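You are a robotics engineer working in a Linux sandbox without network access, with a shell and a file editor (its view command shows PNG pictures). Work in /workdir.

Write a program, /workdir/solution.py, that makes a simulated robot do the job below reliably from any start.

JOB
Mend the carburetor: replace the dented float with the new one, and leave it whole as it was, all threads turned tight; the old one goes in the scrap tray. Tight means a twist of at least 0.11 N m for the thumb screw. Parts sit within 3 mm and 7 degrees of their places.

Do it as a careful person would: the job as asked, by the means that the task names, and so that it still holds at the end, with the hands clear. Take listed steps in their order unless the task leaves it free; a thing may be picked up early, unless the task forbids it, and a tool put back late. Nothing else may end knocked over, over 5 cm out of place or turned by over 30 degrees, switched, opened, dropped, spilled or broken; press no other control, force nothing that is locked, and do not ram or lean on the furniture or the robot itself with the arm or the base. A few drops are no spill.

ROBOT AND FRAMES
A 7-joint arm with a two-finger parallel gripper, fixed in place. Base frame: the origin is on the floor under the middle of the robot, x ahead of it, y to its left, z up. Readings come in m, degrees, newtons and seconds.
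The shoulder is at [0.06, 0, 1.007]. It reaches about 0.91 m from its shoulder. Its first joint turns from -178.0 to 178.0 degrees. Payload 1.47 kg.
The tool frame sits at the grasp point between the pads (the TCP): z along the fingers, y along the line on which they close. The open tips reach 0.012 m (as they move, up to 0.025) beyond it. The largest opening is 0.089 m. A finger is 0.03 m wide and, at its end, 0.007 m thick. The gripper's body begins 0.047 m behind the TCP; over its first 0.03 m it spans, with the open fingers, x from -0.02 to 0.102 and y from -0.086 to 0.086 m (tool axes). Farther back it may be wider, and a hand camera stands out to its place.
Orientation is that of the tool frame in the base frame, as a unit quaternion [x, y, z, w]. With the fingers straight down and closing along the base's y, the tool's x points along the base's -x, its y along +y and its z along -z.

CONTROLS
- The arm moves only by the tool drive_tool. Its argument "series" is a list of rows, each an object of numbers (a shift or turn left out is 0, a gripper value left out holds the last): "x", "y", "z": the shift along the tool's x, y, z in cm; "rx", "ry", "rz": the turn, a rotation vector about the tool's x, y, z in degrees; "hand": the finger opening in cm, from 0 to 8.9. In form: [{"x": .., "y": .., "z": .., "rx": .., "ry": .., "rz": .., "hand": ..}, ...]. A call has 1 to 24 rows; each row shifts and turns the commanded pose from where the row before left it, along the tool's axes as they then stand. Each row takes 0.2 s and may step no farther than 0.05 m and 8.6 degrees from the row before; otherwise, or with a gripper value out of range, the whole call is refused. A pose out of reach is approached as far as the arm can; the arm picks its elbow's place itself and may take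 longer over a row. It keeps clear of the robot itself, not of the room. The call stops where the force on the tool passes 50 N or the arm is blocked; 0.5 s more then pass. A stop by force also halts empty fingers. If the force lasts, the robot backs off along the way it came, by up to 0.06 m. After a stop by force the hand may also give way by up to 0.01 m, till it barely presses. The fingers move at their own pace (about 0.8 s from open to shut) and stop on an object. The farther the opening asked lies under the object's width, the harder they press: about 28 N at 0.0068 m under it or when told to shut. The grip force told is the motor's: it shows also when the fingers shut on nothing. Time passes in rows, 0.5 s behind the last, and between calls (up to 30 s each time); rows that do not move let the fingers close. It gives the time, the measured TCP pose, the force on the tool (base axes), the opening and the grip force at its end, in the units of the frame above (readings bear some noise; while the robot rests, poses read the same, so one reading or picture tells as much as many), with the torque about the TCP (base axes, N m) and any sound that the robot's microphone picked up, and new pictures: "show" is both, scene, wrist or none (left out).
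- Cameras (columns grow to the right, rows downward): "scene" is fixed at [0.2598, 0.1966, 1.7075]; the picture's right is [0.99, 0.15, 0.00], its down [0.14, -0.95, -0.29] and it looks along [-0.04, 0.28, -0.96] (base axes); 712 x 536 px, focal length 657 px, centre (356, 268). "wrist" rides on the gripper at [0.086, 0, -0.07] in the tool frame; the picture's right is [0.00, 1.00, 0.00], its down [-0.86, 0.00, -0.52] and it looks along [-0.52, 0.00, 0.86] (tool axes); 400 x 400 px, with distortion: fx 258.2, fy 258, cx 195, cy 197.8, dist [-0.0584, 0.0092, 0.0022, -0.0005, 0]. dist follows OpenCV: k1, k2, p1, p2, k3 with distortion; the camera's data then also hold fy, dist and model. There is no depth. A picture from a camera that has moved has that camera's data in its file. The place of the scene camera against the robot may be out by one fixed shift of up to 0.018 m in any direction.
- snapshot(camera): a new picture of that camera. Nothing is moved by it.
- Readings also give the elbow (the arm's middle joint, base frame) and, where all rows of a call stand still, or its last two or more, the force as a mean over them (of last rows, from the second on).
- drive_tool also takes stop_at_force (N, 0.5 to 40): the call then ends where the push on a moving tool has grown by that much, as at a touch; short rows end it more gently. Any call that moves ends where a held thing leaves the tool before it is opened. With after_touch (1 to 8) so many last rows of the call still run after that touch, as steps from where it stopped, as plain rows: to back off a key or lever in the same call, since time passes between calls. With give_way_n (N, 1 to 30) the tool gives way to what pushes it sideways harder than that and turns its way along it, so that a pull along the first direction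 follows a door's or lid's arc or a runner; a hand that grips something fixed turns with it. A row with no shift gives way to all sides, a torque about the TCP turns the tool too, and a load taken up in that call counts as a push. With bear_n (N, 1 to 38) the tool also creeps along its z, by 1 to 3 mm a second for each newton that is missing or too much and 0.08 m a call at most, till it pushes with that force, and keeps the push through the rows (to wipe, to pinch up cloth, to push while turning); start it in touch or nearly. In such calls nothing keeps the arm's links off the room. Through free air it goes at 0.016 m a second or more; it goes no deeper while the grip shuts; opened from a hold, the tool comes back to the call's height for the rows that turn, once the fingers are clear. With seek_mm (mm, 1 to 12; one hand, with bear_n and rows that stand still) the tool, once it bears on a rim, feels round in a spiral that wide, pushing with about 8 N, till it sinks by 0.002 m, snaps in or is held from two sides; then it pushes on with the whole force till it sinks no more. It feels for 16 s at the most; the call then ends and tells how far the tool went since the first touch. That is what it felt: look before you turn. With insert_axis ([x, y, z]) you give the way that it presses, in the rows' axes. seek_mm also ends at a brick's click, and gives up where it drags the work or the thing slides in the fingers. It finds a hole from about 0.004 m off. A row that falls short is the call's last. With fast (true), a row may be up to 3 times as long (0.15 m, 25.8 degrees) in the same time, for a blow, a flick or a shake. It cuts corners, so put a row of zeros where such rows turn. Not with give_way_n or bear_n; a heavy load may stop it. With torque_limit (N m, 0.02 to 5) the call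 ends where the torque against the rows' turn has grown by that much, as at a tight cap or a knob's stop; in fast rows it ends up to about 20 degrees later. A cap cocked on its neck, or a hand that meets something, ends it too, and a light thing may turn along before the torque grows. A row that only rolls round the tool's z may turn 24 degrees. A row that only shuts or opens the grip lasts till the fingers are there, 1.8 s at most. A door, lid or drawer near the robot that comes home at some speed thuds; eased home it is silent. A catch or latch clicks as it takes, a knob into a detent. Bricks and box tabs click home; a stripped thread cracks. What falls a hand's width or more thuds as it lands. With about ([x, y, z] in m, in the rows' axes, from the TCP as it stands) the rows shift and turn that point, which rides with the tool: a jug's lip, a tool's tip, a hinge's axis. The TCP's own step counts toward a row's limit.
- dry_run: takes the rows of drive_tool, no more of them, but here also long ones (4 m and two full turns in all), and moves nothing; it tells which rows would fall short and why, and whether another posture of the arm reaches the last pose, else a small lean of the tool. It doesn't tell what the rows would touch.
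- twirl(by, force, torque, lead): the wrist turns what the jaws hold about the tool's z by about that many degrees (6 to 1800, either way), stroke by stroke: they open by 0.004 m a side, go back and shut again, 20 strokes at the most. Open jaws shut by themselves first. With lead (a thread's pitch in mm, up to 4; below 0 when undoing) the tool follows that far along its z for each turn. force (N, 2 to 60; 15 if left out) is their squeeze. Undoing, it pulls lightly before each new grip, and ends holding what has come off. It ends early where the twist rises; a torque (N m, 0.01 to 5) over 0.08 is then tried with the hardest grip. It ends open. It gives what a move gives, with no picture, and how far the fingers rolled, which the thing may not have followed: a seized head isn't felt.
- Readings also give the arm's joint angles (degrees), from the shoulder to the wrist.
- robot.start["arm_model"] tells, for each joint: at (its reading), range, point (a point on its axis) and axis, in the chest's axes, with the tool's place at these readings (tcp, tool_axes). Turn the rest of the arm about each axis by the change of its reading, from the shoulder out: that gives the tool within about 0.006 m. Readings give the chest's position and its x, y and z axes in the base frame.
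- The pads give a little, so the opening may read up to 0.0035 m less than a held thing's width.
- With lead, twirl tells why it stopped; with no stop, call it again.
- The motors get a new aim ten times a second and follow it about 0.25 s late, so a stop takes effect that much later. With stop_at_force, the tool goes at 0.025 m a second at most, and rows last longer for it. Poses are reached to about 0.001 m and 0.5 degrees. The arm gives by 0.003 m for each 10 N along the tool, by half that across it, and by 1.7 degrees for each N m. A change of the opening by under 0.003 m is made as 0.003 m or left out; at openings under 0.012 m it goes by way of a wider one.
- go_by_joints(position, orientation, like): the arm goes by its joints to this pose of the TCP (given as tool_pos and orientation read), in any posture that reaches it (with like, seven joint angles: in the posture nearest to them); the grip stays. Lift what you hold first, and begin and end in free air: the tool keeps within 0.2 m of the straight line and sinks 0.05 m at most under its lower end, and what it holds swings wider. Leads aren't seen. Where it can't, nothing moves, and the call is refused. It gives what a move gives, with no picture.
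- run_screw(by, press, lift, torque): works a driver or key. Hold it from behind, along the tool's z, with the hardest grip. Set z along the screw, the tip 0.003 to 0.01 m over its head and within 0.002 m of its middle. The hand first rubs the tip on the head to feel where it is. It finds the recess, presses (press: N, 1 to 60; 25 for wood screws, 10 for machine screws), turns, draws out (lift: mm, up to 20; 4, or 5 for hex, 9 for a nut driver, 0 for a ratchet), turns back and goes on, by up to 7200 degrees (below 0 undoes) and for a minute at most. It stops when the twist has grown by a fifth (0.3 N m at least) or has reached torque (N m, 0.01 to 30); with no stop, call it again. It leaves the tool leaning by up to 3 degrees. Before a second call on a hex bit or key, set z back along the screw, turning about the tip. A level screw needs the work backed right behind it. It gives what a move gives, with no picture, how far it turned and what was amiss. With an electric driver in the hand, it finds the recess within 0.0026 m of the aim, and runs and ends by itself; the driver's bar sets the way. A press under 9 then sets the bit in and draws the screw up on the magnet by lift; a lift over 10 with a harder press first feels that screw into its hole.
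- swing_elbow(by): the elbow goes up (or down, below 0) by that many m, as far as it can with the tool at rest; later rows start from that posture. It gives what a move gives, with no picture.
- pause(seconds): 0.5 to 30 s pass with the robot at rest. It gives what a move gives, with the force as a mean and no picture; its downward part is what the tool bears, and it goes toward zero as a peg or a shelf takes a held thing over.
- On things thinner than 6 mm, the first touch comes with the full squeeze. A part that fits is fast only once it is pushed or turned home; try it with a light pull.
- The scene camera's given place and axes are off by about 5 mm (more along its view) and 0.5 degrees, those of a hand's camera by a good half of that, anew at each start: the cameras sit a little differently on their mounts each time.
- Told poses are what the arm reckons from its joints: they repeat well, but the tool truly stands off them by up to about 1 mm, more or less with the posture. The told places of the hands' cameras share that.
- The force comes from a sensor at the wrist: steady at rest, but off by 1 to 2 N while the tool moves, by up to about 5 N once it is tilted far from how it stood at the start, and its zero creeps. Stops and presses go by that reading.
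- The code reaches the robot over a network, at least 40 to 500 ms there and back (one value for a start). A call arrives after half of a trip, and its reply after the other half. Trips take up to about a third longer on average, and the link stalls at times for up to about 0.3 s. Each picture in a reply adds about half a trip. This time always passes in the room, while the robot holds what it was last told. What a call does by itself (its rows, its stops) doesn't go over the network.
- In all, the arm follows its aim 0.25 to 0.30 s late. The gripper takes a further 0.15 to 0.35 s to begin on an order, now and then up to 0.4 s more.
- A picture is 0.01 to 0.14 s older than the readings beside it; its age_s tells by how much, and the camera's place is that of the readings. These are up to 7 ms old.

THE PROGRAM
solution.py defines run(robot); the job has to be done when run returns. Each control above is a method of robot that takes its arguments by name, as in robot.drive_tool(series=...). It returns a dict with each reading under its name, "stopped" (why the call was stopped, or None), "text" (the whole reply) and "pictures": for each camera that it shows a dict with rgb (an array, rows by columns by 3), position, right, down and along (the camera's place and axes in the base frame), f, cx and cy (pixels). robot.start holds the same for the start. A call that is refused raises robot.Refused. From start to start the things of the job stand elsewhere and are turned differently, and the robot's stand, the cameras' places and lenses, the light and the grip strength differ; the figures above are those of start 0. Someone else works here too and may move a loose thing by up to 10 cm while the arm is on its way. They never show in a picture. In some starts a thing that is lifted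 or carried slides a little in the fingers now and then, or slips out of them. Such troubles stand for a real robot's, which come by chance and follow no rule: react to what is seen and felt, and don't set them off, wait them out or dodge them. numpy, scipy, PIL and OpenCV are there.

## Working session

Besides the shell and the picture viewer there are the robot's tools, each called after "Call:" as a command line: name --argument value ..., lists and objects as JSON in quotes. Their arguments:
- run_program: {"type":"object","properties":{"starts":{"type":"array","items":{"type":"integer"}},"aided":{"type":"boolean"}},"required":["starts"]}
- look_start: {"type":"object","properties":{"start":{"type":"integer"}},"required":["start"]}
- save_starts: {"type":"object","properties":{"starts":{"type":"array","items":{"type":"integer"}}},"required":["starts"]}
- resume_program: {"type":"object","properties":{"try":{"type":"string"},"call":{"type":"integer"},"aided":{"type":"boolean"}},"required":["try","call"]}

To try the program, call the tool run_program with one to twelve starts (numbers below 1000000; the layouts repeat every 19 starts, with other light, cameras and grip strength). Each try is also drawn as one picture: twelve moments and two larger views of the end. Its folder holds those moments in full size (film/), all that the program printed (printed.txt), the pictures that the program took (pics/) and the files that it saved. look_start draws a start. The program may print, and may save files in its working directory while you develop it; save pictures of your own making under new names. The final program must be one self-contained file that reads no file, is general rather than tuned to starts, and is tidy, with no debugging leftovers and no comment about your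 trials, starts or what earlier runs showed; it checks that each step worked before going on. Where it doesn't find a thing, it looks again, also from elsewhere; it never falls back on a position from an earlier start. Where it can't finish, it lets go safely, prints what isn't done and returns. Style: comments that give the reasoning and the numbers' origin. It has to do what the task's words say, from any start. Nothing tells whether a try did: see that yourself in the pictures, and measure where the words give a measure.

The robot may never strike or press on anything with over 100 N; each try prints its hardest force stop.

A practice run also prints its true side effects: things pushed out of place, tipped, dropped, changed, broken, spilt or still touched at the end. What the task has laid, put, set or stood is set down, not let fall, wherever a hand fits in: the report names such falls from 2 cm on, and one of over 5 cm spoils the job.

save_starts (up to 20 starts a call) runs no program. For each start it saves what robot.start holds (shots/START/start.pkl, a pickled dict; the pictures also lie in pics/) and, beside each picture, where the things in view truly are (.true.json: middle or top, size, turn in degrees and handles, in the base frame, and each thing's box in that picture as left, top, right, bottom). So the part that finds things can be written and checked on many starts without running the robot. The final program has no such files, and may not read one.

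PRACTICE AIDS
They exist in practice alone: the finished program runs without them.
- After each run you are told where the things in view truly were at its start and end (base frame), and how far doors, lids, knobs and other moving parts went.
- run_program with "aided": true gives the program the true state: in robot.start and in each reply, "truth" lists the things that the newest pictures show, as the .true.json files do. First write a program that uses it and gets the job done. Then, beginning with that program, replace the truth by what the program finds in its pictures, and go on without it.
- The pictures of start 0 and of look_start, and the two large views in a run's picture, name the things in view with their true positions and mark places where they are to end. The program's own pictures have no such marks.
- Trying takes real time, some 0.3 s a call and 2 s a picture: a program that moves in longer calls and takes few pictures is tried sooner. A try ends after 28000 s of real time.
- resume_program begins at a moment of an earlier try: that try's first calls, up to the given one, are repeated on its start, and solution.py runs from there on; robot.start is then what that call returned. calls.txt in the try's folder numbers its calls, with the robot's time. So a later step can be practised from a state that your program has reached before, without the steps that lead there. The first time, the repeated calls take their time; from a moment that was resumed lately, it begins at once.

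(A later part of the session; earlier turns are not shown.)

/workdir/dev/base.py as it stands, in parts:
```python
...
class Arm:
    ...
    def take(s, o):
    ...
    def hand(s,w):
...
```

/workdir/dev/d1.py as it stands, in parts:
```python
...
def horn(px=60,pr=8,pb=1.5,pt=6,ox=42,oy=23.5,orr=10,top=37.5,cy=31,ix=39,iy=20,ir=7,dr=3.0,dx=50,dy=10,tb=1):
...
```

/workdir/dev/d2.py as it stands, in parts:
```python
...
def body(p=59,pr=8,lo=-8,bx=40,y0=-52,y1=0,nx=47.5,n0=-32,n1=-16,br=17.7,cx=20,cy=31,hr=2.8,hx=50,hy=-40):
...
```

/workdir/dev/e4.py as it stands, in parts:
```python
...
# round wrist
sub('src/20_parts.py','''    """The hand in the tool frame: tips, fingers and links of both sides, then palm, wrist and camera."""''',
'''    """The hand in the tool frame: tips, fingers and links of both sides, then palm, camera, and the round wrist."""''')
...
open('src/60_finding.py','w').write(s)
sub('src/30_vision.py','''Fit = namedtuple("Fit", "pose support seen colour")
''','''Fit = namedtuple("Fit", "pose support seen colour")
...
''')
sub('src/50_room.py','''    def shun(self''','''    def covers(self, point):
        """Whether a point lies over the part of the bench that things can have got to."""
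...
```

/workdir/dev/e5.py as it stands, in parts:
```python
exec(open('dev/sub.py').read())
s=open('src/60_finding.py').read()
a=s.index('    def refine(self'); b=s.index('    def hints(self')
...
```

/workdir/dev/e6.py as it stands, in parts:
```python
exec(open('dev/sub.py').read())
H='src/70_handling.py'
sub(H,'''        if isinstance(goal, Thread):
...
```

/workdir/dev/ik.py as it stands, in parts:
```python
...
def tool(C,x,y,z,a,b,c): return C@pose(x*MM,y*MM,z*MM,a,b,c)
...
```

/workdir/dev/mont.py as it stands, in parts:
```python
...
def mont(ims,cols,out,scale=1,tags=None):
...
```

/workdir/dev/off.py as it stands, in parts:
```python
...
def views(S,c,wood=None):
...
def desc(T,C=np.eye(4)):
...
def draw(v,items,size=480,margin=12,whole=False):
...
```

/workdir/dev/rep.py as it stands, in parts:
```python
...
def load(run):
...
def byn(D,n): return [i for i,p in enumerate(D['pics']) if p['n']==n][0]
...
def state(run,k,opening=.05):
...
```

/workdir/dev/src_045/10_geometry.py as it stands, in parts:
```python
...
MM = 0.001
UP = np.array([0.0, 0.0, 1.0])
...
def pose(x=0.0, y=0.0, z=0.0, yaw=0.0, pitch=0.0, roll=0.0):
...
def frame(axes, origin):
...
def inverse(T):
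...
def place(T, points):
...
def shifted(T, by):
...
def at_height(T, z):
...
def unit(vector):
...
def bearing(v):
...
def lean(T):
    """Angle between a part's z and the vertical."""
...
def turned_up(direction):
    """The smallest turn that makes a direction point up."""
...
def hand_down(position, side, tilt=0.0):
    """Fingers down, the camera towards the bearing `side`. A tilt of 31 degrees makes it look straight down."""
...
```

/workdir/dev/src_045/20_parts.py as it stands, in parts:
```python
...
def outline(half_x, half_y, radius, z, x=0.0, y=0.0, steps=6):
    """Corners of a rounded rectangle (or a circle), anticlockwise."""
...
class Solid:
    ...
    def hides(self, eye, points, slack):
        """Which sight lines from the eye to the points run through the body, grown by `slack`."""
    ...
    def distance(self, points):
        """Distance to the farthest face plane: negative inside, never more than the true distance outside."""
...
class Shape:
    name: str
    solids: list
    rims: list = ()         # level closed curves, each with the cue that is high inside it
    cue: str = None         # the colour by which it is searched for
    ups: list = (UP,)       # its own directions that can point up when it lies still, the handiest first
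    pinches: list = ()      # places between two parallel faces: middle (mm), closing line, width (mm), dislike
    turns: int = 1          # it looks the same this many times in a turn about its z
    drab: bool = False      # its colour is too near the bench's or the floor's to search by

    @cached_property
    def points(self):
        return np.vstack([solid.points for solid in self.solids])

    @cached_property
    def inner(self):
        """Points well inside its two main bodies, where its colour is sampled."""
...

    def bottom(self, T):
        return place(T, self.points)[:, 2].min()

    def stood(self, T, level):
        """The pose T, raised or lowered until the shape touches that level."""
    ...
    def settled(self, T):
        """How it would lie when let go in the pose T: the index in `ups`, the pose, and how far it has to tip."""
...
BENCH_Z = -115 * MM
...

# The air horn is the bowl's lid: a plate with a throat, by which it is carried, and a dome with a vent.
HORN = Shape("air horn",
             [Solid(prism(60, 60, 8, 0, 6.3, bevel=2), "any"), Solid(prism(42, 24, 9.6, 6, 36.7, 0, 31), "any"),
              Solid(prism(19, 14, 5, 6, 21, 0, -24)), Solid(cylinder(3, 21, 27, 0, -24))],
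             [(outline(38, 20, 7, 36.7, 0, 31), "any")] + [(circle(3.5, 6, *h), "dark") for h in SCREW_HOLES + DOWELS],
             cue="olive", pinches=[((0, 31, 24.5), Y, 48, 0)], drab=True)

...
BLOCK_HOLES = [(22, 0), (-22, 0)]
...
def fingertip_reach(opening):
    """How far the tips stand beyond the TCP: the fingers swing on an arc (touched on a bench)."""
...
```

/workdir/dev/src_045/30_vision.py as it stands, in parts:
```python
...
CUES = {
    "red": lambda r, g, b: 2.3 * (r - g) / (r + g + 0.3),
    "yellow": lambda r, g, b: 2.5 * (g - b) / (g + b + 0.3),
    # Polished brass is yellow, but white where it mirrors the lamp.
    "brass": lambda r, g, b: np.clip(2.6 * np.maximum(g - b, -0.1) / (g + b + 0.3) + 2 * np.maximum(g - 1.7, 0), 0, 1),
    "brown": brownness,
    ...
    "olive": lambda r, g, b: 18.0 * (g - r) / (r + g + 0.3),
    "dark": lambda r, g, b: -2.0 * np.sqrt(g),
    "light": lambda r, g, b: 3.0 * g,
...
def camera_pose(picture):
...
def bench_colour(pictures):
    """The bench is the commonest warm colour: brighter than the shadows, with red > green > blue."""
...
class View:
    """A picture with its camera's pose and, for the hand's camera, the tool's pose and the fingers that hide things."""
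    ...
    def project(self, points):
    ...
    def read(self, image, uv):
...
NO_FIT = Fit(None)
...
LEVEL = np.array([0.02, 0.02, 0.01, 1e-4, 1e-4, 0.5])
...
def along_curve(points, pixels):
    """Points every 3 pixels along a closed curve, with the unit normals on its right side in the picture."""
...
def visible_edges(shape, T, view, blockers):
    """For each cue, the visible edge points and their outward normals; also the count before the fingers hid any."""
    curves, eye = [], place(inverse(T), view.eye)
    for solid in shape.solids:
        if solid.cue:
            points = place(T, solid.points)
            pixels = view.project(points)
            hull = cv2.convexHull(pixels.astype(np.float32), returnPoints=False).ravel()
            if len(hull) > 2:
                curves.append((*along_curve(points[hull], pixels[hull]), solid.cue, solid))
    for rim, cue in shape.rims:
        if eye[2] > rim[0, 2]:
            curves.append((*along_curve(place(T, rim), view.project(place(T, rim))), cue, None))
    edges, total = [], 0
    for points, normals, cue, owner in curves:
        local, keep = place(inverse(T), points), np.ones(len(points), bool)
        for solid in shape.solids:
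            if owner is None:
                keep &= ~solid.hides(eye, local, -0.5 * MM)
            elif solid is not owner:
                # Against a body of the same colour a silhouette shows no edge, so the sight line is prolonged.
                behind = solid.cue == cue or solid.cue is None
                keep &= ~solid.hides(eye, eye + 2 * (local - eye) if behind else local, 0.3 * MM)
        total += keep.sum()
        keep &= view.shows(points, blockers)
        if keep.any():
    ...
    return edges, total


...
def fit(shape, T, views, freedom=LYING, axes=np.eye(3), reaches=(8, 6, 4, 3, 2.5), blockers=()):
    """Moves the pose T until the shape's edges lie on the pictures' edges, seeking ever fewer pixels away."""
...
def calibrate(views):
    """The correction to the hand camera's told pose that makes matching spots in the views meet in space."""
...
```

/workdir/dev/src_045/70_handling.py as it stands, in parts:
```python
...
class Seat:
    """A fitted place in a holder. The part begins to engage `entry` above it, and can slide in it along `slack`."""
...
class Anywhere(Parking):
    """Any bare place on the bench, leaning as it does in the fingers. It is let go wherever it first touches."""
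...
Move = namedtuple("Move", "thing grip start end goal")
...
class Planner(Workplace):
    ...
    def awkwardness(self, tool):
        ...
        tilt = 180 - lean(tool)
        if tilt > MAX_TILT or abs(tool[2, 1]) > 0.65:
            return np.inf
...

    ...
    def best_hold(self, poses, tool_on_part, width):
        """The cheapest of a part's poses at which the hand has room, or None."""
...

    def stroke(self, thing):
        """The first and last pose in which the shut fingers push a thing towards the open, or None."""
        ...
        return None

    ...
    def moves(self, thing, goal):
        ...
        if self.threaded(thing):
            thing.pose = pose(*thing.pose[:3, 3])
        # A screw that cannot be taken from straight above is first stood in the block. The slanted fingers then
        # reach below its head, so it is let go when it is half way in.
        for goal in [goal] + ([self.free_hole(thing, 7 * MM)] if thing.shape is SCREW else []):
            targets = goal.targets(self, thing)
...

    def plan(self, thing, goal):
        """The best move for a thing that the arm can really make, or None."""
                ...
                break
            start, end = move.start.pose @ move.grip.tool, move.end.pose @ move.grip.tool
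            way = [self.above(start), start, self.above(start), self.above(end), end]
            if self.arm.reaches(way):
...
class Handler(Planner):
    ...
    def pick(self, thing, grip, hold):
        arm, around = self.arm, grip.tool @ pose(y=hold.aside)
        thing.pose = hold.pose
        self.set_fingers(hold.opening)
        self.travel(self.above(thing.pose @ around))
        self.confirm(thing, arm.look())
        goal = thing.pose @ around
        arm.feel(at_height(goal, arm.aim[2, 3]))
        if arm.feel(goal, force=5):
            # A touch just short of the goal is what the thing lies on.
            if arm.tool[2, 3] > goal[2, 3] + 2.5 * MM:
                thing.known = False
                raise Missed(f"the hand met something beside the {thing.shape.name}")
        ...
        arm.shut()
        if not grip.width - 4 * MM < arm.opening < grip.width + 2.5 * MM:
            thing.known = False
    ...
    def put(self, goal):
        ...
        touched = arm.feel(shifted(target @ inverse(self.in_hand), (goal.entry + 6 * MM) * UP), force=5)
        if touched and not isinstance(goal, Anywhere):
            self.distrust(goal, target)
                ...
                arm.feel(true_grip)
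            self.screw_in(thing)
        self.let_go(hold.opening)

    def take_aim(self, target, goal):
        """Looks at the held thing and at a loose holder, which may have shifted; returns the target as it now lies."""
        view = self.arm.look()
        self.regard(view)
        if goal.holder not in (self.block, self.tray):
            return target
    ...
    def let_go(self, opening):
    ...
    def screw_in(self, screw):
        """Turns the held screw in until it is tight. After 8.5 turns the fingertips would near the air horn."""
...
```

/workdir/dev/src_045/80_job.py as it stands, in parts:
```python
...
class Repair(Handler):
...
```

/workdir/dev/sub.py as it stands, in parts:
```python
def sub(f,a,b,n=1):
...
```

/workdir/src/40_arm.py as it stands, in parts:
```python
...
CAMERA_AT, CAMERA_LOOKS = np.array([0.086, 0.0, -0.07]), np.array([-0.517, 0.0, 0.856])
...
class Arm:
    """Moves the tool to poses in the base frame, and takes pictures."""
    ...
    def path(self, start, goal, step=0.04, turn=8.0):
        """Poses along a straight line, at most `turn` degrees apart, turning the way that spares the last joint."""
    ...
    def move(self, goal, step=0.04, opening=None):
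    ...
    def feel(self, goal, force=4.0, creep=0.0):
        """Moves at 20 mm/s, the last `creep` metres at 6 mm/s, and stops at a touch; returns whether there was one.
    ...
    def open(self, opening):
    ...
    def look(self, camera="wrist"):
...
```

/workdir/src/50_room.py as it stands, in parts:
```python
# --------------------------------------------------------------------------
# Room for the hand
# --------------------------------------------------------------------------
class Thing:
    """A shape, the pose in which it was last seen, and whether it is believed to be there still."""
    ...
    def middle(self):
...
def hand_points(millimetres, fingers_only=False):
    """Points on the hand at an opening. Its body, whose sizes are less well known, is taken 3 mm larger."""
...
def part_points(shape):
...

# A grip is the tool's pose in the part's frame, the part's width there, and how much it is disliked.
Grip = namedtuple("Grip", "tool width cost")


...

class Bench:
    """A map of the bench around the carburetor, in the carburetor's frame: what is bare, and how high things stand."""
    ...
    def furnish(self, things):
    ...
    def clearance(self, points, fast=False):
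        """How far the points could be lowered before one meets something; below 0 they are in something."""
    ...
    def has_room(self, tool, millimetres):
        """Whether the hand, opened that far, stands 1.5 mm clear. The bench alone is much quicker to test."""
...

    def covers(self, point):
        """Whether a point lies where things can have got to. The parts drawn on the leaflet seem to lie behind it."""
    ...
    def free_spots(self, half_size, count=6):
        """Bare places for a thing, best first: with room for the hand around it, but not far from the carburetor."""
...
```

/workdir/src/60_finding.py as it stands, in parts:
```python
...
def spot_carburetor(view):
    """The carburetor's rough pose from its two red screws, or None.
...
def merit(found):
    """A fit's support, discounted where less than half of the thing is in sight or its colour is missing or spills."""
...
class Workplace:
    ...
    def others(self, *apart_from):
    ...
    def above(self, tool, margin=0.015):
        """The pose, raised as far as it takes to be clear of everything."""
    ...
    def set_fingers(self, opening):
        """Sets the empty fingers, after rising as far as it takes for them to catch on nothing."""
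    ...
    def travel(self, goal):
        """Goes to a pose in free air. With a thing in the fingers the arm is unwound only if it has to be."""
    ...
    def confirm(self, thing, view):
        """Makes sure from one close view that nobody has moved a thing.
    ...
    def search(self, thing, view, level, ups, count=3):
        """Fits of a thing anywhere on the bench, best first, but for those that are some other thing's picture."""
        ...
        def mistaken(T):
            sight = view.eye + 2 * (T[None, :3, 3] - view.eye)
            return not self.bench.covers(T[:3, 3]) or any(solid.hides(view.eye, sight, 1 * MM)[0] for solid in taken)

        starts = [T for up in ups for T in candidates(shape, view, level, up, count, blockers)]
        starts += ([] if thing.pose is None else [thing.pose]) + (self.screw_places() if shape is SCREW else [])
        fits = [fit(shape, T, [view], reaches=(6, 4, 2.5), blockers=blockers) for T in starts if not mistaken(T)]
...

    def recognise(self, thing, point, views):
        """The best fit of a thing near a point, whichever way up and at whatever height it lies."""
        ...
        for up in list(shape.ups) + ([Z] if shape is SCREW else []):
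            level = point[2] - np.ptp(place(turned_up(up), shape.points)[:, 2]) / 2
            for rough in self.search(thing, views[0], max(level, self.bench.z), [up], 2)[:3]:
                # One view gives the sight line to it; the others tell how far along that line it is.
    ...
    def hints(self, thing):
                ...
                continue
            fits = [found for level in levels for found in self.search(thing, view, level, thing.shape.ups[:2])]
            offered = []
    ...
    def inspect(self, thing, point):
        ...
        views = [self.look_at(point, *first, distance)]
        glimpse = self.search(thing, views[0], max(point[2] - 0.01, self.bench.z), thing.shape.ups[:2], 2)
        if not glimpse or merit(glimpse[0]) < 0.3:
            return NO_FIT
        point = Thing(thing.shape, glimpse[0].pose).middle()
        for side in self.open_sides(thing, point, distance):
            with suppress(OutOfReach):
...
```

View /workdir/v/m.png

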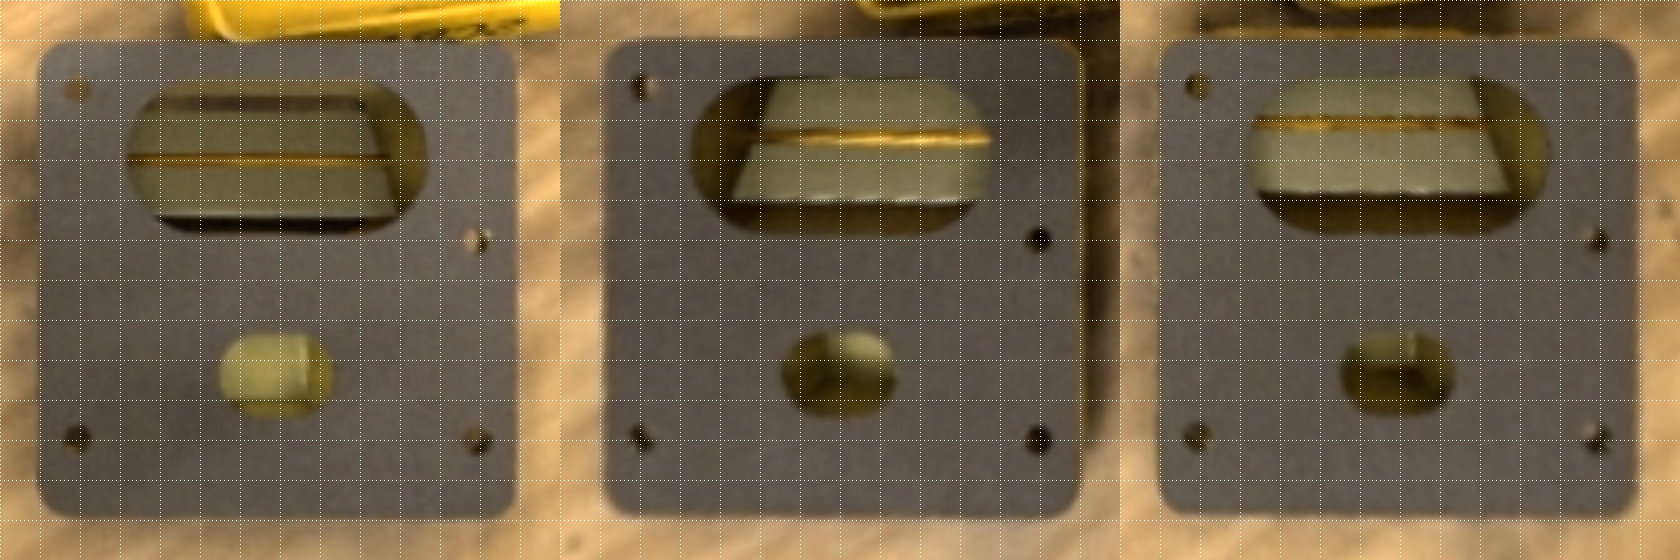

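```bash
cd /workdir; cat > /tmp/e.py <<'E'
exec(open('dev/sub.py').read())
sub('src/20_parts.py','''    drab: bool = False ''','''    under: list = ()        # the same as `rims`, but seen from below
    drab: bool = False ''')
sub('src/20_parts.py','''# The air horn is the bowl's lid: a plate with a throat, by which it is carried, and a dome with a vent.
''','''# The air horn is the bowl's lid: a plate with a throat, by which it is carried, and a dome with a vent. After a fall it
# can lie on throat and vent, or stand on an edge of the plate, leaning on its throat or on something else.
''')
sub('src/20_parts.py','''             cue="olive", pinches=[((0, 31, 24.5), Y, 48, 0)], drab=True)''','''             cue="olive", pinches=[((0, 31, 24.5), Y, 48, 0)], drab=True,
             under=[(outline(37.5, 19.5, 19.4, 0, 0, 31), "any"), (outline(14.5, 10.5, 10.4, 0, 0, -24), "any")],
             ups=[pose(pitch=pitch, roll=roll)[2, :3]
                  for pitch, roll in [(0, 0), (0, 165), (0, -99), (90, 0), (-90, 0), (119, 0), (-119, 0)]])''')
sub('src/30_vision.py','''    for rim, cue in shape.rims:
        if eye[2] > rim[0, 2]:
            curves.append((*along_curve(place(T, rim), view.project(place(T, rim))), cue, None))
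''','''    for rims, facing in ((shape.rims, 1), (shape.under, -1)):
        curves += [(*along_curve(place(T, rim), view.project(place(T, rim))), cue, None)
                   for rim, cue in rims if facing * (eye[2] - rim[0, 2]) > 0]
''')
E
python3 /tmp/e.py; cat > dev/t53.py <<'E'
import sys,time,json,os,warnings; warnings.simplefilter('ignore'); args=sys.argv[1:]; sys.argv=['x']
exec(open('dev/rep.py').read())
def clean_run(run):
    """views of a try with the clean build, and a Repair with its map"""
    num=lambda f:int(os.path.basename(f).split('_')[0]); P={}
    for f in sorted(glob.glob(f'runs/{run}/pics/*wrist.png'),key=num):
        j=json.load(open(f[:-3]+'json')); j['rgb']=cv2.imread(f)[...,::-1].copy(); P[num(f)]=j
    mount=inverse(hand_down(np.zeros(3),0))  # placeholder
    R=np.column_stack([Y,np.cross(CAMERA_LOOKS,Y),CAMERA_LOOKS]); mount=frame(R,CAMERA_AT)
    ks=[k for k in P if k>0][1:10]; wood=bench_colour([P[k] for k in ks])
    mk=lambda k,c:View(P[k],wood,camera_pose(P[k])@c,camera_pose(P[k])@inverse(mount),.088)
    c=calibrate([mk(k,np.eye(4)) for k in ks]); V={k:mk(k,c) for k in P}
    rough=spot_carburetor(V[ks[0]]); C=fit(HORN,rough,[V[k] for k in ks[1:]],LEVEL,reaches=(12,8,6,4,3,2.5)).pose
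    a=Arm.__new__(Arm); a.shoulder=np.array([.06,0,1.007]); a.opening=.088; a.held_width=None; a.aim=a.tool=hand_down([.4,0,1.1],1.234); a.reply={'joint angles':[0]*7}; a.wound_up=lambda:False; a.reaches=lambda p:True
    w=Repair(a); w.bench=Bench(C,[V[k] for k in ks]); w.body.pose=C; w.body.known=True
    return w,V
def ds(T,w): L=inverse(w.bench.frame)@T; return '%s up %s'%((L[:3,3]*1000).round(),L[2,:3].round(2))
if __name__=='__main__' and args==['go']:
    w,V=clean_run('045_start129'); C=w.bench.frame; print([np.round(u,2) for u in HORN.ups])
    w.block.pose=C@pose(.171,.096,BENCH_Z); w.block.known=True
    for s,h in zip(w.screws,BLOCK_HOLES): s.pose=w.block.pose@pose(h[0]*MM,0,.03); s.known=True
    for n in (548,557,573,1099,1102,1078):
        t=time.time(); F=w.search(w.horn,V[n],w.bench.z,HORN.ups,2); print(n,'%.1fs'%(time.time()-t),[(ds(f.pose,w),round(merit(f),2)) for f in F[:3]])
    point=np.array([.515,-.263,.78]); ims=[]
    for ns in ([548,551,554],[1102,1105,1108],[560,570,1099]):
        t=time.time(); f=w.recognise(w.horn,point,[V[n] for n in ns]); print(ns,ds(f.pose,w),merit(f),f[1:],Thing(HORN,f.pose).middle(),'%.1fs'%(time.time()-t)); ims+=[draw(V[n],[(HORN,f.pose)],size=300) for n in ns]
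    D,V=load('043_start116'); w=state('043_start116',3); w.horn.pose=None; w.horn.known=False
    for n in (152,161,174):
        F=w.search(w.horn,V[byn(D,n)],w.bench.z,HORN.ups,2); print(n,[(ds(f.pose,w),round(merit(f),2)) for f in F[:3]])
    vs=[V[byn(D,n)] for n in (152,155,158)]; f=w.recognise(w.horn,place(w.bench.frame,(-.23,-.03,-.095)),vs); print(ds(f.pose,w),merit(f)); ims+=[draw(v,[(HORN,f.pose)],size=300) for v in vs]
    mont(ims,6,'v/m.png',1,['']*len(ims))
E
OMP_NUM_THREADS=1 timeout 560 python3 -u dev/t53.py go
```

```text
[array([0., 0., 1.]), array([ 0.  ,  0.26, -0.97]), array([-0.  , -0.99, -0.16]), array([-1.,  0.,  0.]), array([1., 0., 0.]), array([-0.87,  0.  , -0.48]), array([ 0.87,  0.  , -0.48])]
548 4.5s [('[ 25.  23. -81.] up [ 0.    0.26 -0.97]', np.float64(0.65)), ('[ 21.  22. -81.] up [-0.    0.26 -0.97]', np.float64(0.64)), ('[ 11.  67. -55.] up [ 1. -0.  0.]', np.float64(0.55))]
557 4.4s [('[  8.  66. -55.] up [-1.  0.  0.]', np.float64(0.69)), ('[125.  42. -55.] up [-1. -0. -0.]', np.float64(0.57)), ('[ 11.  66. -55.] up [ 1. -0.  0.]', np.float64(0.54))]
573 4.2s [('[ 59.  10. -55.] up [-1.  0. -0.]', np.float64(0.6)), ('[  9.  46. -60.] up [-0.87 -0.   -0.48]', np.float64(0.55)), ('[ 62.   1. -55.] up [ 1. -0. -0.]', np.float64(0.45))]
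1099 4.0s [('[126.  42. -55.] up [-1. -0. -0.]', np.float64(0.61)), ('[121.  45. -55.] up [-1.  0.  0.]', np.float64(0.45)), ('[119.  51. -55.] up [ 1. -0.  0.]', np.float64(0.45))]
1102 4.3s [('[125.  42. -55.] up [-1. -0. -0.]', np.float64(0.97)), ('[  24.   28. -115.] up [-0.  0.  1.]', np.float64(0.59)), ('[ 24.  67. -55.] up [ 1. -0.  0.]', np.float64(0.58))]
1078 4.2s [('[125.  42. -55.] up [-1. -0. -0.]', np.float64(0.23)), ('[107.  32. -81.] up [-0.    0.26 -0.97]', np.float64(0.2)), ('[ 49. 143. -55.] up [-1. -0. -0.]', np.float64(0.13))]
[548, 551, 554] [125.  42. -55.] up [-1. -0.  0.] 0.5323854797089581 (np.float64(0.8968609865470852), np.float64(0.9469214437367304), np.float32(0.14840245), 0.0) [ 0.51 -0.25  0.78] 12.7s
[1102, 1105, 1108] [125.  42. -55.] up [-1. -0. -0.] 0.7832524868046365 (np.float64(0.9243902439024391), np.float64(0.9468822170900693), np.float32(0.2118295), 0.0) [ 0.51 -0.25  0.78] 12.6s
[560, 570, 1099] [126.  42. -55.] up [-1. -0. -0.] 0.7101449275362319 (np.float64(0.7101449275362319), np.float64(0.9735449735449735), np.float32(0.33819416), 0.0) [ 0.51 -0.25  0.78] 13.6s
152 [('[-230.  -35.  -81.] up [ 0.    0.26 -0.97]', np.float64(0.97)), ('[-233.  -35. -115.] up [-0. -0.  1.]', np.float64(0.51)), ('[-29.  11. -81.] up [ 0.    0.26 -0.97]', np.float64(0.41))]
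161 [('[-230.  -34.  -81.] up [ 0.    0.26 -0.97]', np.float64(0.96)), ('[-76.  -8. -55.] up [ 0.   -0.99 -0.16]', np.float64(0.46)), ('[-230.  -30.  -81.] up [ 0.    0.26 -0.97]', np.float64(0.44))]
174 [('[-223.  -29.  -81.] up [ 0.    0.26 -0.97]', np.float64(0.55)), ('[-234.  -32. -115.] up [-0. -0.  1.]', np.float64(0.38)), ('[-224.  -26.  -81.] up [-0.    0.26 -0.97]', np.float64(0.35))]
[-230.  -35.  -81.] up [ 0.    0.26 -0.97] 0.9018492176386913
```

View /workdir/v/m.png

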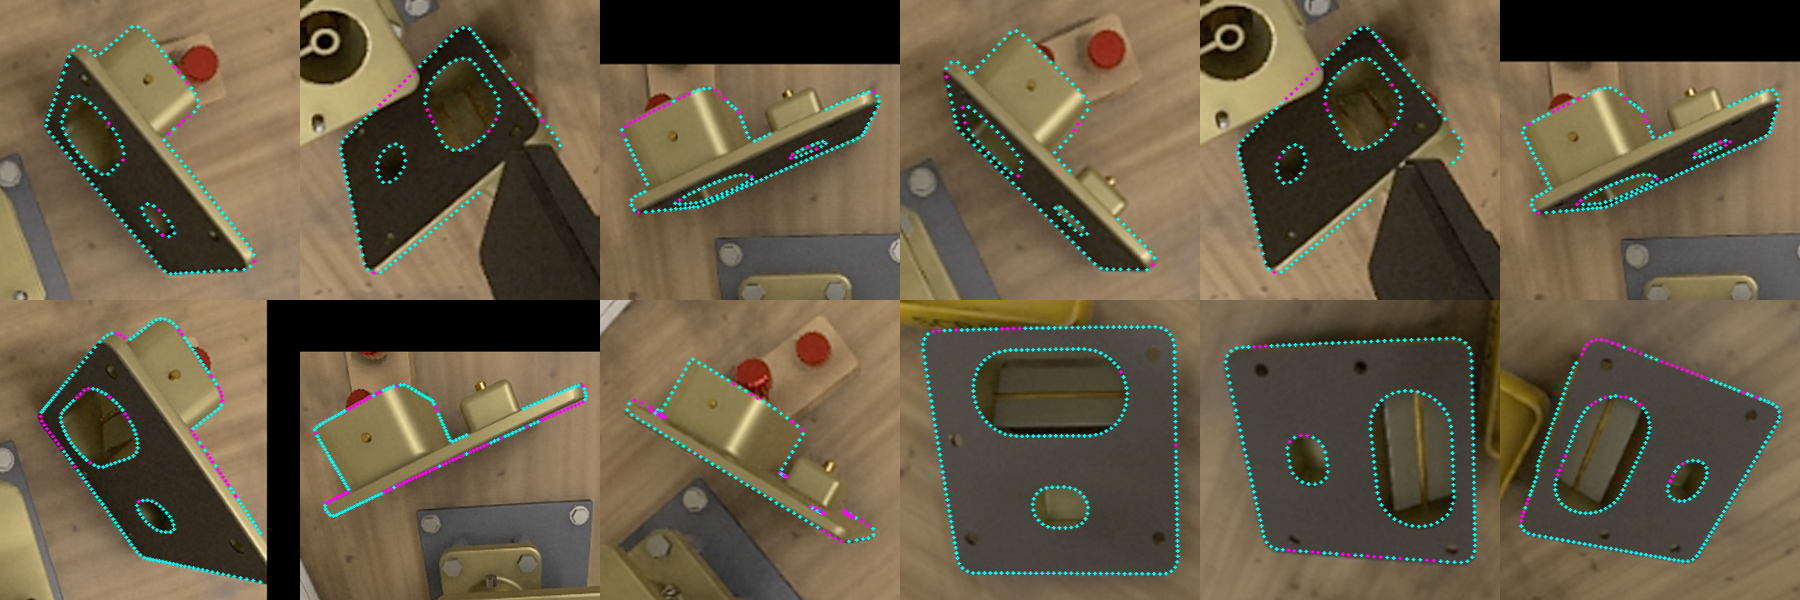

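```bash
cd /workdir; cat > /tmp/e.py <<'E'
exec(open('dev/sub.py').read())
sub('src/20_parts.py','''    def bottom(self, T):''','''    @property
    def searched_ups(self):
        """The ways up in which it is searched for. If its colour guides the search, two are like enough to the rest."""
        return self.ups if self.drab else self.ups[:2]

    def bottom(self, T):''')
sub('src/20_parts.py','''             cue="olive", pinches=[((0, 31, 24.5), Y, 48, 0)], drab=True,''','''             cue="olive or black", pinches=[((0, 31, 24.5), Y, 48, 0)], drab=True,''')
sub('src/30_vision.py','''    "dark": lambda''','''    # The air horn has a black gasket on its underside.
    "olive or black": lambda r, g, b: np.maximum(CUES["olive"](r, g, b), 2.0 - 4.0 * r),
    "dark": lambda''')
sub('src/60_finding.py','''            sight = view.eye + 2 * (T[None, :3, 3] - view.eye)
            return not self.bench.covers(T[:3, 3]) or any(solid.hides(view.eye, sight, 1 * MM)[0] for solid in taken)
''','''            sight = view.eye + 2 * (T[None, :3, 3] - view.eye)
            # The open body has the air horn's outline, but a fit to it reaches into the body.
            return (not self.bench.covers(T[:3, 3]) or any(solid.hides(view.eye, sight, 1 * MM)[0] for solid in taken)
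                    or shape is HORN and self.bench.depth(place(T, part_points(shape))) > 4 * MM)
''')
sub('src/50_room.py','''    def covers(self, point):''','''    def depth(self, points):
        """How far the deepest of the points lies inside the carburetor's body."""
        return -min(solid.distance(points).min() for solid in self.bulk)

    def covers(self, point):''')
sub('src/60_finding.py','''    def recognise(self, thing, point, views):''','''    def search_at(self, thing, view, point, up):
        """Fits of a thing that lies one way up, with its middle as high as a point."""
        level = point[2] - np.ptp(place(turned_up(up), thing.shape.points)[:, 2]) / 2
        return self.search(thing, view, max(level, self.bench.z), [up], 2)

    def recognise(self, thing, point, views):''')
sub('src/60_finding.py','''            level = point[2] - np.ptp(place(turned_up(up), shape.points)[:, 2]) / 2
            for rough in self.search(thing, views[0], max(level, self.bench.z), [up], 2)[:3]:''','''            for rough in self.search_at(thing, views[0], point, up)[:3]:''')
sub('src/60_finding.py','''        glimpse = self.search(thing, views[0], max(point[2] - 0.01, self.bench.z), thing.shape.ups[:2], 2)
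        if not glimpse or merit(glimpse[0]) < 0.3:
            return NO_FIT
        point = Thing(thing.shape, glimpse[0].pose).middle()
''','''        glimpse = max((found for up in thing.shape.searched_ups for found in self.search_at(thing, views[0], point, up)),
                      key=merit, default=NO_FIT)
        if merit(glimpse) < 0.3:
            return NO_FIT
        point = Thing(thing.shape, glimpse.pose).middle()
''')
sub('src/60_finding.py','''self.search(thing, view, level, thing.shape.ups[:2])]''','''self.search(thing, view, level, thing.shape.searched_ups)]''')

sub('src/50_room.py','''# A grip is the tool's pose in the part's frame, the part's width there, and how much it is disliked.
Grip = namedtuple("Grip", "tool width cost")
''','''# A grip is the tool's pose in the part's frame, the part's width there, and how much it is disliked. A grip on the
# edge of a plate also tells which grip it becomes when the plate is lifted and swings flat between the pads.
Grip = namedtuple("Grip", "tool width cost becomes", defaults=[None])
''')
sub('src/50_room.py','''class Bench:''','''def edge_grips(edge):
    """Ways to pinch the air horn's plate by its faces, 13 mm deep, in the middle of the edge with that bearing.

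    Lying on its back, the plate is level and too low for a level hand, so it is also taken aslant."""
    for fan, flip, slant in itertools.product((0, 25, -25), (90, -90), (0, 20, -20, 40, -40)):
        spot = pose(yaw=edge) @ pose(52 * MM, 0, 3 * MM, yaw=fan, pitch=-90) @ pose(yaw=flip)
        behind = pose(z=5 * MM - fingertip_reach(6 * MM))
        yield Grip(spot @ pose(roll=slant) @ behind, (6 + abs(slant) / 3) * MM, abs(slant) + abs(fan),
                   Grip(spot @ behind, 6 * MM, 0))


class Bench:''')
sub('src/70_handling.py','''# --------------------------------------------------------------------------
# Picking up and putting down''','''class Tipping(Layover):
    """A pose in which the air horn stands on one edge, leaning 40 degrees, and from which it is lowered flat."""

    LEAN, play = 40, Anywhere.play

    def strokes(self):
        """Shifts of the hand: after the upper edge on its arc, down to 20 mm over the bench, then out from under it."""
        outward = -unit(self.pose[:3, 2] * (1, 1, 0))
        return 0.027 * outward - 0.052 * UP, 0.03 * outward


# --------------------------------------------------------------------------
# Picking up and putting down''')
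sub('src/70_handling.py','''abs(tool[2, 1]) > 0.65:''','''abs(tool[2, 1]) > 0.8:''')
sub('src/70_handling.py','''    def stroke(self, thing):''','''    def righting(self, horn):
        """A move that takes the fallen air horn by an edge that its throat leaves free and lays it upright; or None."""
        takes = [(edge, grip, self.best_hold([horn.pose], grip.tool, grip.width))
                 for edge in (0, 180, -90) for grip in edge_grips(edge)]
        places = [frame(self.bench.frame[:3, :3], spot) @ pose(yaw=yaw, pitch=-Tipping.LEAN)
                  for spot in self.bench.free_spots(0.07, 10) for yaw in range(0, 360, 90)]
        for edge, grip, start in sorted((t for t in takes if t[2]), key=lambda take: take[1].cost + take[2].cost):
            held = grip.becomes
            poses = [HORN.stood(T @ pose(yaw=-edge), self.bench.z) for T in places]
            end = self.best_hold([T for T in poses for sink, out in [Tipping(T).strokes()] if all(
                self.bench.has_room(shifted(T @ held.tool, by), 30) for by in (sink, sink + out))], held.tool, held.width)
            if end:
                return Move(horn, grip, start, end, Tipping(end.pose))
        return None

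    def stroke(self, thing):''')
sub('src/70_handling.py','''            thing.pose = pose(*thing.pose[:3, 3])
''','''            thing.pose = pose(*thing.pose[:3, 3])
        if thing is self.horn and lean(thing.pose) > 60:
            yield self.righting(thing)
''')
sub('src/70_handling.py','''            start, end = move.start.pose @ move.grip.tool, move.end.pose @ move.grip.tool
''','''            start, end = move.start.pose @ move.grip.tool, move.end.pose @ (move.grip.becomes or move.grip).tool
''')
sub('src/70_handling.py','''        thing.pose = hold.pose
        self.set_fingers(hold.opening)
        self.travel(self.above(thing.pose @ around))
        self.confirm(thing, arm.look())
        goal = thing.pose @ around
        arm.feel(at_height(goal, arm.aim[2, 3]))
        if arm.feel(goal, force=5):
''','''        thing.pose = hold.pose
        # The fingers come down from above, but onto the edge of a plate along their own length.
        before = pose(z=-0.03 if grip.becomes else 0.0)
        self.set_fingers(hold.opening)
        self.travel(self.above(thing.pose @ around @ before))
        self.confirm(thing, arm.look())
        goal = thing.pose @ around
        arm.feel(at_height(goal @ before, arm.aim[2, 3]))
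        if arm.feel(goal @ before, force=5) or grip.becomes and arm.feel(goal, force=5):
''')
sub('src/70_handling.py','''        if not grip.width - 4 * MM < arm.opening < grip.width + 2.5 * MM:''','''        widest, grip = grip.width, grip.becomes or grip
        if not grip.width - 4 * MM < arm.opening < widest + 2.5 * MM:''')
sub('src/70_handling.py','''        if touched and not isinstance(goal, Anywhere):''','''        if touched and not isinstance(goal, (Anywhere, Tipping)):''')
sub('src/70_handling.py','''            self.screw_in(thing)
        self.let_go(hold.opening)
''','''            self.screw_in(thing)
        if isinstance(goal, Tipping):
            self.held, thing.pose = None, HORN.stood(HORN.settled(target)[1], self.bench.z)
            arm.open(0.03)
            for shift in goal.strokes():
                arm.feel(shifted(arm.aim, shift), force=8)
        self.let_go(max(hold.opening, arm.opening))
''')
E
python3 /tmp/e.py; grep -n "in_hand\[\[0, 2\]" -B4 -A3 src/70_handling.py
cat > dev/t54.py <<'E'
import sys; A=sys.argv; sys.argv=['x']
exec(open('dev/t53.py').read())
w,V=clean_run('045_start129'); C=w.bench.frame
w.block.pose=C@pose(.171,.096,BENCH_Z); w.block.known=True
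for s,h in zip(w.screws,BLOCK_HOLES): s.pose=w.block.pose@pose(h[0]*MM,0,.03); s.known=True
for n in (548,557,573,1099,1102,1078):
    t=time.time(); F=w.search(w.horn,V[n],w.bench.z,HORN.ups,3); print(n,'%.1fs'%(time.time()-t),[(ds(f.pose,w),round(float(merit(f)),2)) for f in F[:3]])
f=w.recognise(w.horn,np.array([.515,-.263,.78]),[V[n] for n in (548,551,554)]); print(merit(f)); w.horn.pose=f.pose
def pl(w):
    t=time.time(); m=w.plan(w.horn,Seat(w.body,np.eye(4),7*MM))
    print(type(m.goal).__name__,m.grip.cost,m.start.cost,m.start.opening,m.end.cost,desc(m.start.pose@m.grip.tool,w.bench.frame),desc(m.end.pose@m.grip.becomes.tool,w.bench.frame),desc(m.end.pose,w.bench.frame),time.time()-t) if m else print(None)
pl(w)
D,V=load('043_start116'); w=state('043_start116',3); w.horn.pose=None; w.horn.known=False
vs=[V[byn(D,n)] for n in (152,155,158)]; f=w.recognise(w.horn,place(w.bench.frame,(-.23,-.03,-.095)),vs); print(ds(f.pose,w),merit(f)); w.horn.pose=f.pose; pl(w)
E
OMP_NUM_THREADS=1 timeout 560 python3 -u dev/t54.py
```

```text
404-            thing.pose = arm.tool @ inverse(grip.tool)
405-        # The pads square the part up and centre it between them; its place along them stays as it was seen.
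406-        self.held, self.grip, arm.held_width = thing, grip, grip.width
407-        self.in_hand = inverse(grip.tool)
408:        self.in_hand[[0, 2], 3] = (inverse(arm.tool) @ thing.pose)[[0, 2], 3]
409-        self.as_taken = self.in_hand
410-        if threaded:
411-            # Twirling leaves the hand wound up. It is turned back while the screw's tip is still in the air horn.
548 4.2s [('[125.  42. -55.] up [-1. -0. -0.]', 0.9), ('[130.  44. -55.] up [ 1. -0.  0.]', 0.48), ('[-149.   62.  -81.] up [ 0.    0.26 -0.97]', 0.44)]
557 4.1s [('[125.  42. -55.] up [-1. -0. -0.]', 0.9), ('[131.  44. -55.] up [ 1. -0.  0.]', 0.53), ('[-148.   34.  -81.] up [ 0.    0.26 -0.97]', 0.41)]
573 3.9s [('[125.  42. -55.] up [-1. -0. -0.]', 0.92), ('[130.  44. -55.] up [ 1. -0.  0.]', 0.5), ('[-120.   39.  -60.] up [-0.87 -0.   -0.48]', 0.4)]
1099 4.3s [('[126.  42. -55.] up [-1. -0. -0.]', 0.61), ('[119.  51. -55.] up [ 1. -0.  0.]', 0.48), ('[121.  45. -55.] up [-1.  0.  0.]', 0.48)]
1102 4.2s [('[125.  42. -55.] up [-1. -0. -0.]', 0.97), ('[131.  44. -55.] up [ 1. -0.  0.]', 0.5), ('[ 10. 234. -81.] up [ 0.    0.26 -0.97]', 0.41)]
1078 4.4s [('[125.  42. -55.] up [-1. -0. -0.]', 0.92), ('[107.  32. -81.] up [-0.    0.26 -0.97]', 0.5), ('[130.  44. -55.] up [ 1. -0.  0.]', 0.5)]
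0.8968609865470852Traceback (most recent call last):
  File "/workdir/dev/t54.py", line 12, in <module>
    pl(w)
    ~~^^^
  File "/workdir/dev/t54.py", line 11, in pl
    print(type(m.goal).__name__,m.grip.cost,m.start.cost,m.start.opening,m.end.cost,desc(m.start.pose@m.grip.tool,w.bench.frame),desc(m.end.pose@m.grip.becomes.tool,w.bench.frame),desc(m.end.pose,w.bench.frame),time.time()-t) if m else print(None)
                                                                                                                                                 ^^^^^^^^^^^^^^^^^^^
AttributeError: 'NoneType' object has no attribute 'tool'
```

```bash
cd /workdir; cat > /tmp/e.py <<'E'
exec(open('dev/sub.py').read())
sub('src/70_handling.py','''        widest, grip = grip.width, grip.becomes or grip
        if not grip.width - 4 * MM < arm.opening < widest + 2.5 * MM:''','''        held = grip.becomes or grip
        if not held.width - 4 * MM < arm.opening < grip.width + 2.5 * MM:''')
sub('src/70_handling.py','''        self.held, self.grip, arm.held_width = thing, grip, grip.width
        self.in_hand = inverse(grip.tool)
        self.in_hand[[0, 2], 3] = (inverse(arm.tool) @ thing.pose)[[0, 2], 3]
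        self.as_taken = self.in_hand
''','''        self.held, self.grip, arm.held_width = thing, held, held.width
        off = (inverse(arm.tool) @ thing.pose - inverse(grip.tool))[:3, 3]
        self.in_hand = self.as_taken = shifted(inverse(held.tool), off * (1, 0, 1))
''')
E
python3 /tmp/e.py; cat > dev/t54.py <<'E'
import sys; A=sys.argv; sys.argv=['x']
exec(open('dev/t53.py').read())
def pl(w):
    w.bench.furnish(w.others(w.horn)); h=w.horn
    takes=[(e,g,w.best_hold([h.pose],g.tool,g.width)) for e in (0,180,-90) for g in edge_grips(e)]
    print('takes',[(e,g.cost,round(s.cost)) for e,g,s in takes if s][:12]); print([place(w.bench.local,s).round(3)[:2] for s in w.bench.free_spots(.07,10)])
    t=time.time(); m=w.righting(h)
    print(type(m.goal).__name__,m.grip.cost,m.start.cost,m.start.opening,m.end.cost,desc(m.start.pose@m.grip.tool,w.bench.frame),desc(m.end.pose@m.grip.becomes.tool,w.bench.frame),desc(m.end.pose,w.bench.frame),time.time()-t) if m else print(None)
w,V=clean_run('045_start129'); C=w.bench.frame
w.block.pose=C@pose(.171,.096,BENCH_Z); w.block.known=True
for s,h in zip(w.screws,BLOCK_HOLES): s.pose=w.block.pose@pose(h[0]*MM,0,.03); s.known=True
f=w.recognise(w.horn,np.array([.515,-.263,.78]),[V[n] for n in (548,551,554)]); print(merit(f)); w.horn.pose=f.pose
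pl(w)
D,V=load('043_start116'); w=state('043_start116',3); w.horn.pose=None; w.horn.known=False
vs=[V[byn(D,n)] for n in (152,155,158)]; f=w.recognise(w.horn,place(w.bench.frame,(-.23,-.03,-.095)),vs); print(ds(f.pose,w),merit(f)); w.horn.pose=f.pose; pl(w)
T=HORN.stood(w.bench.frame@pose(.2,-.1,0,pitch=-40),w.bench.z); g=next(edge_grips(0)).becomes; s,o=Tipping(T).strokes()
print([w.bench.clearance(place(shifted(T@g.tool,b),hand_points(30))) for b in (0*s,s,s+o)])
E
OMP_NUM_THREADS=1 timeout 560 python3 -u dev/t54.py
```

```text
0.8968609865470852
takes [(180, 0, 13), (180, 20, 33), (180, 20, 33), (180, 40, 53), (180, 0, 2), (180, 20, 22), (180, 20, 22), (180, 40, 42), (180, 25, 38), (180, 45, 103), (180, 45, 41), (180, 65, 52)]
[array([ 0.18, -0.03]), array([-0.18, -0.1 ]), array([ 0.23, -0.03]), array([-0.24, -0.1 ]), array([-0.14, -0.13])]
None
[-230.  -35.  -81.] up [ 0.    0.26 -0.97] 0.9018492176386913
takes []
[array([ 0.21, -0.04]), array([ 0.24, -0.09]), array([ 0.19, -0.1 ]), array([ 0.17, -0.01]), array([ 0.24, -0.01])]
None
[np.float64(-0.11601282957153403), np.float64(-0.19673752563798141), np.float64(-0.22239540283558157)]
```

```bash
cd /workdir; cat > /tmp/e.py <<'E'
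exec(open('dev/sub.py').read())
import re
s=open('src/50_room.py').read(); a=s.index('def edge_grips'); b=s.index('class Bench:')
s=s[:a]+'''def edge_grips(edge):
    """Ways to pinch the air horn's plate by its faces, at the edge with that bearing and clear of the throat.

    Lying on its back, the plate is level and too low for a level hand. It is then wedged aslant between one pad and
    the other's tip, which holds at up to twice the pads' angle of friction. The tips reach 13 mm past the edge."""
    for flip, slant in itertools.product((90, -90), (0, 25, -25, 50, -50, 60, -60)):
        rim = pose(y=-10 * MM * abs(np.cos(np.radians(edge))), yaw=edge) @ pose(60 * MM, 0, 3 * MM, pitch=-90)
        deep, reach = 13 * MM / np.cos(np.radians(slant)), fingertip_reach(6 * MM)
        yield Grip(rim @ pose(z=deep / 2, yaw=flip, roll=slant) @ pose(z=6.5 * MM - reach),
                   6 * MM + 2 * (deep - 13 * MM), abs(slant), Grip(rim @ pose(z=deep - reach, yaw=flip), 6 * MM, 0))


'''+s[b:]
open('src/50_room.py','w').write(s)
s=open('src/70_handling.py').read(); a=s.index('class Tipping'); b=s.index('# --------------------------------------------------------------------------\n# Picking up')
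s=s[:a]+'''class Tipping(Layover):
    """The air horn is stood on one edge, leaning 55 degrees; its upper edge is then let down on the lower finger."""

    play, opening = Anywhere.play, 50 * MM

    def __init__(self, flat, edge):
        hinge = pose(yaw=edge) @ pose(-60 * MM)
        super().__init__(flat @ hinge @ pose(pitch=-55) @ inverse(hinge))
        # Opening the fingers lets it sink by 11 degrees. The hand follows its arc, then draws out from under it.
        arc = [place(flat @ hinge @ pose(pitch=-angle), (0.12, 0, 0)) for angle in (44, 29, 14)]
        self.flat, self.strokes = flat, [*np.diff(arc, axis=0), (flat @ hinge)[:3, :3] @ (0.035, 0, 0.002)]


'''+s[b:]
a=s.index('        places = [frame(self.bench.frame'); b=s.index('    def stroke(self, thing)')
s=s[:a]+'''        flats = [pose(*spot, yaw=yaw) for spot in self.bench.free_spots(0.075) for yaw in range(0, 360, 30)]
        for edge, grip, start in sorted((t for t in takes if t[2]), key=lambda take: take[1].cost + take[2].cost):
            ends = [(self.best_hold([goal.pose], grip.becomes.tool, grip.becomes.width), goal)
                    for goal in (Tipping(flat, edge) for flat in flats)]
            for end, goal in sorted((pair for pair in ends if pair[0]), key=lambda pair: pair[0].cost):
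                way = [shifted(goal.pose @ grip.becomes.tool, by) for by in np.cumsum(goal.strokes, axis=0)]
                if all(self.bench.has_room(tool, round(goal.opening / MM)) for tool in way):
                    return Move(horn, grip, start, end, goal)
        return None

'''+s[b:]
open('src/70_handling.py','w').write(s)
sub('src/70_handling.py','''abs(tool[2, 1]) > 0.8:''','''abs(tool[2, 1]) > 0.65:''')
sub('src/70_handling.py','''            self.held, thing.pose = None, HORN.stood(HORN.settled(target)[1], self.bench.z)
            arm.open(0.03)
            for shift in goal.strokes():''','''            self.held, thing.pose = None, goal.flat
            arm.open(goal.opening)
            for shift in goal.strokes:''')
E
python3 /tmp/e.py; sed -i '/^T=HORN.stood/,$d' dev/t54.py; cat >> dev/t54.py <<'E'
for g in list(edge_grips(0))[:7]:
    W=int(round(g.width/MM))
    print(g.cost,W,[round(1000*min(s.distance(place(g.tool,hand_points(W+d))).min() for s in HORN.solids),1) for d in (-6,-3,0,5,12)],round(1000*min(s.distance(place(g.becomes.tool,hand_points(8))).min() for s in HORN.solids),1))
E
OMP_NUM_THREADS=1 timeout 560 python3 -u dev/t54.py
```

```text
0.8968609865470852
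takes [(180, 0, 13), (180, 25, 37), (180, 0, 2), (180, 25, 28), (180, 25, 27)]
[array([ 0.18, -0.03]), array([-0.18, -0.1 ]), array([ 0.23, -0.03]), array([-0.24, -0.1 ]), array([-0.14, -0.13])]
Tipping 0 2.4819000618238594 0.018000000000000002 35.91772025498955 [131.59  33.83  16.66 109.72   0.   180.  ] [219.82 -23.66  -5.43  29.88   0.   145.  ] [247.75 -52.18 -65.85 -60.12  55.    -0.  ] 0.08602714538574219
[-230.  -35.  -81.] up [ 0.    0.26 -0.97] 0.9018492176386913
takes []
[array([ 0.21, -0.04]), array([ 0.24, -0.09]), array([ 0.19, -0.1 ]), array([ 0.17, -0.01]), array([ 0.24, -0.01])]
None
0 6 [np.float64(-3.0), np.float64(-1.8), np.float64(-0.3), np.float64(2.2), np.float64(5.7)] 0.7
25 9 [np.float64(-3.1), np.float64(-3.0), np.float64(-1.7), np.float64(0.4), np.float64(3.6)] 0.7
25 9 [np.float64(-2.8), np.float64(-3.0), np.float64(-2.0), np.float64(0.1), np.float64(3.3)] 0.7
50 20 [np.float64(-2.5), np.float64(-2.9), np.float64(-1.9), np.float64(-0.2), np.float64(2.2)] 0.7
50 20 [np.float64(-2.6), np.float64(-3.1), np.float64(-2.2), np.float64(-0.5), np.float64(1.9)] 0.7
60 32 [np.float64(-2.5), np.float64(-1.6), np.float64(-0.7), np.float64(0.8), np.float64(3.2)] 0.7
60 32 [np.float64(-2.8), np.float64(-1.9), np.float64(-1.0), np.float64(0.5), np.float64(0.1)] 0.7
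```

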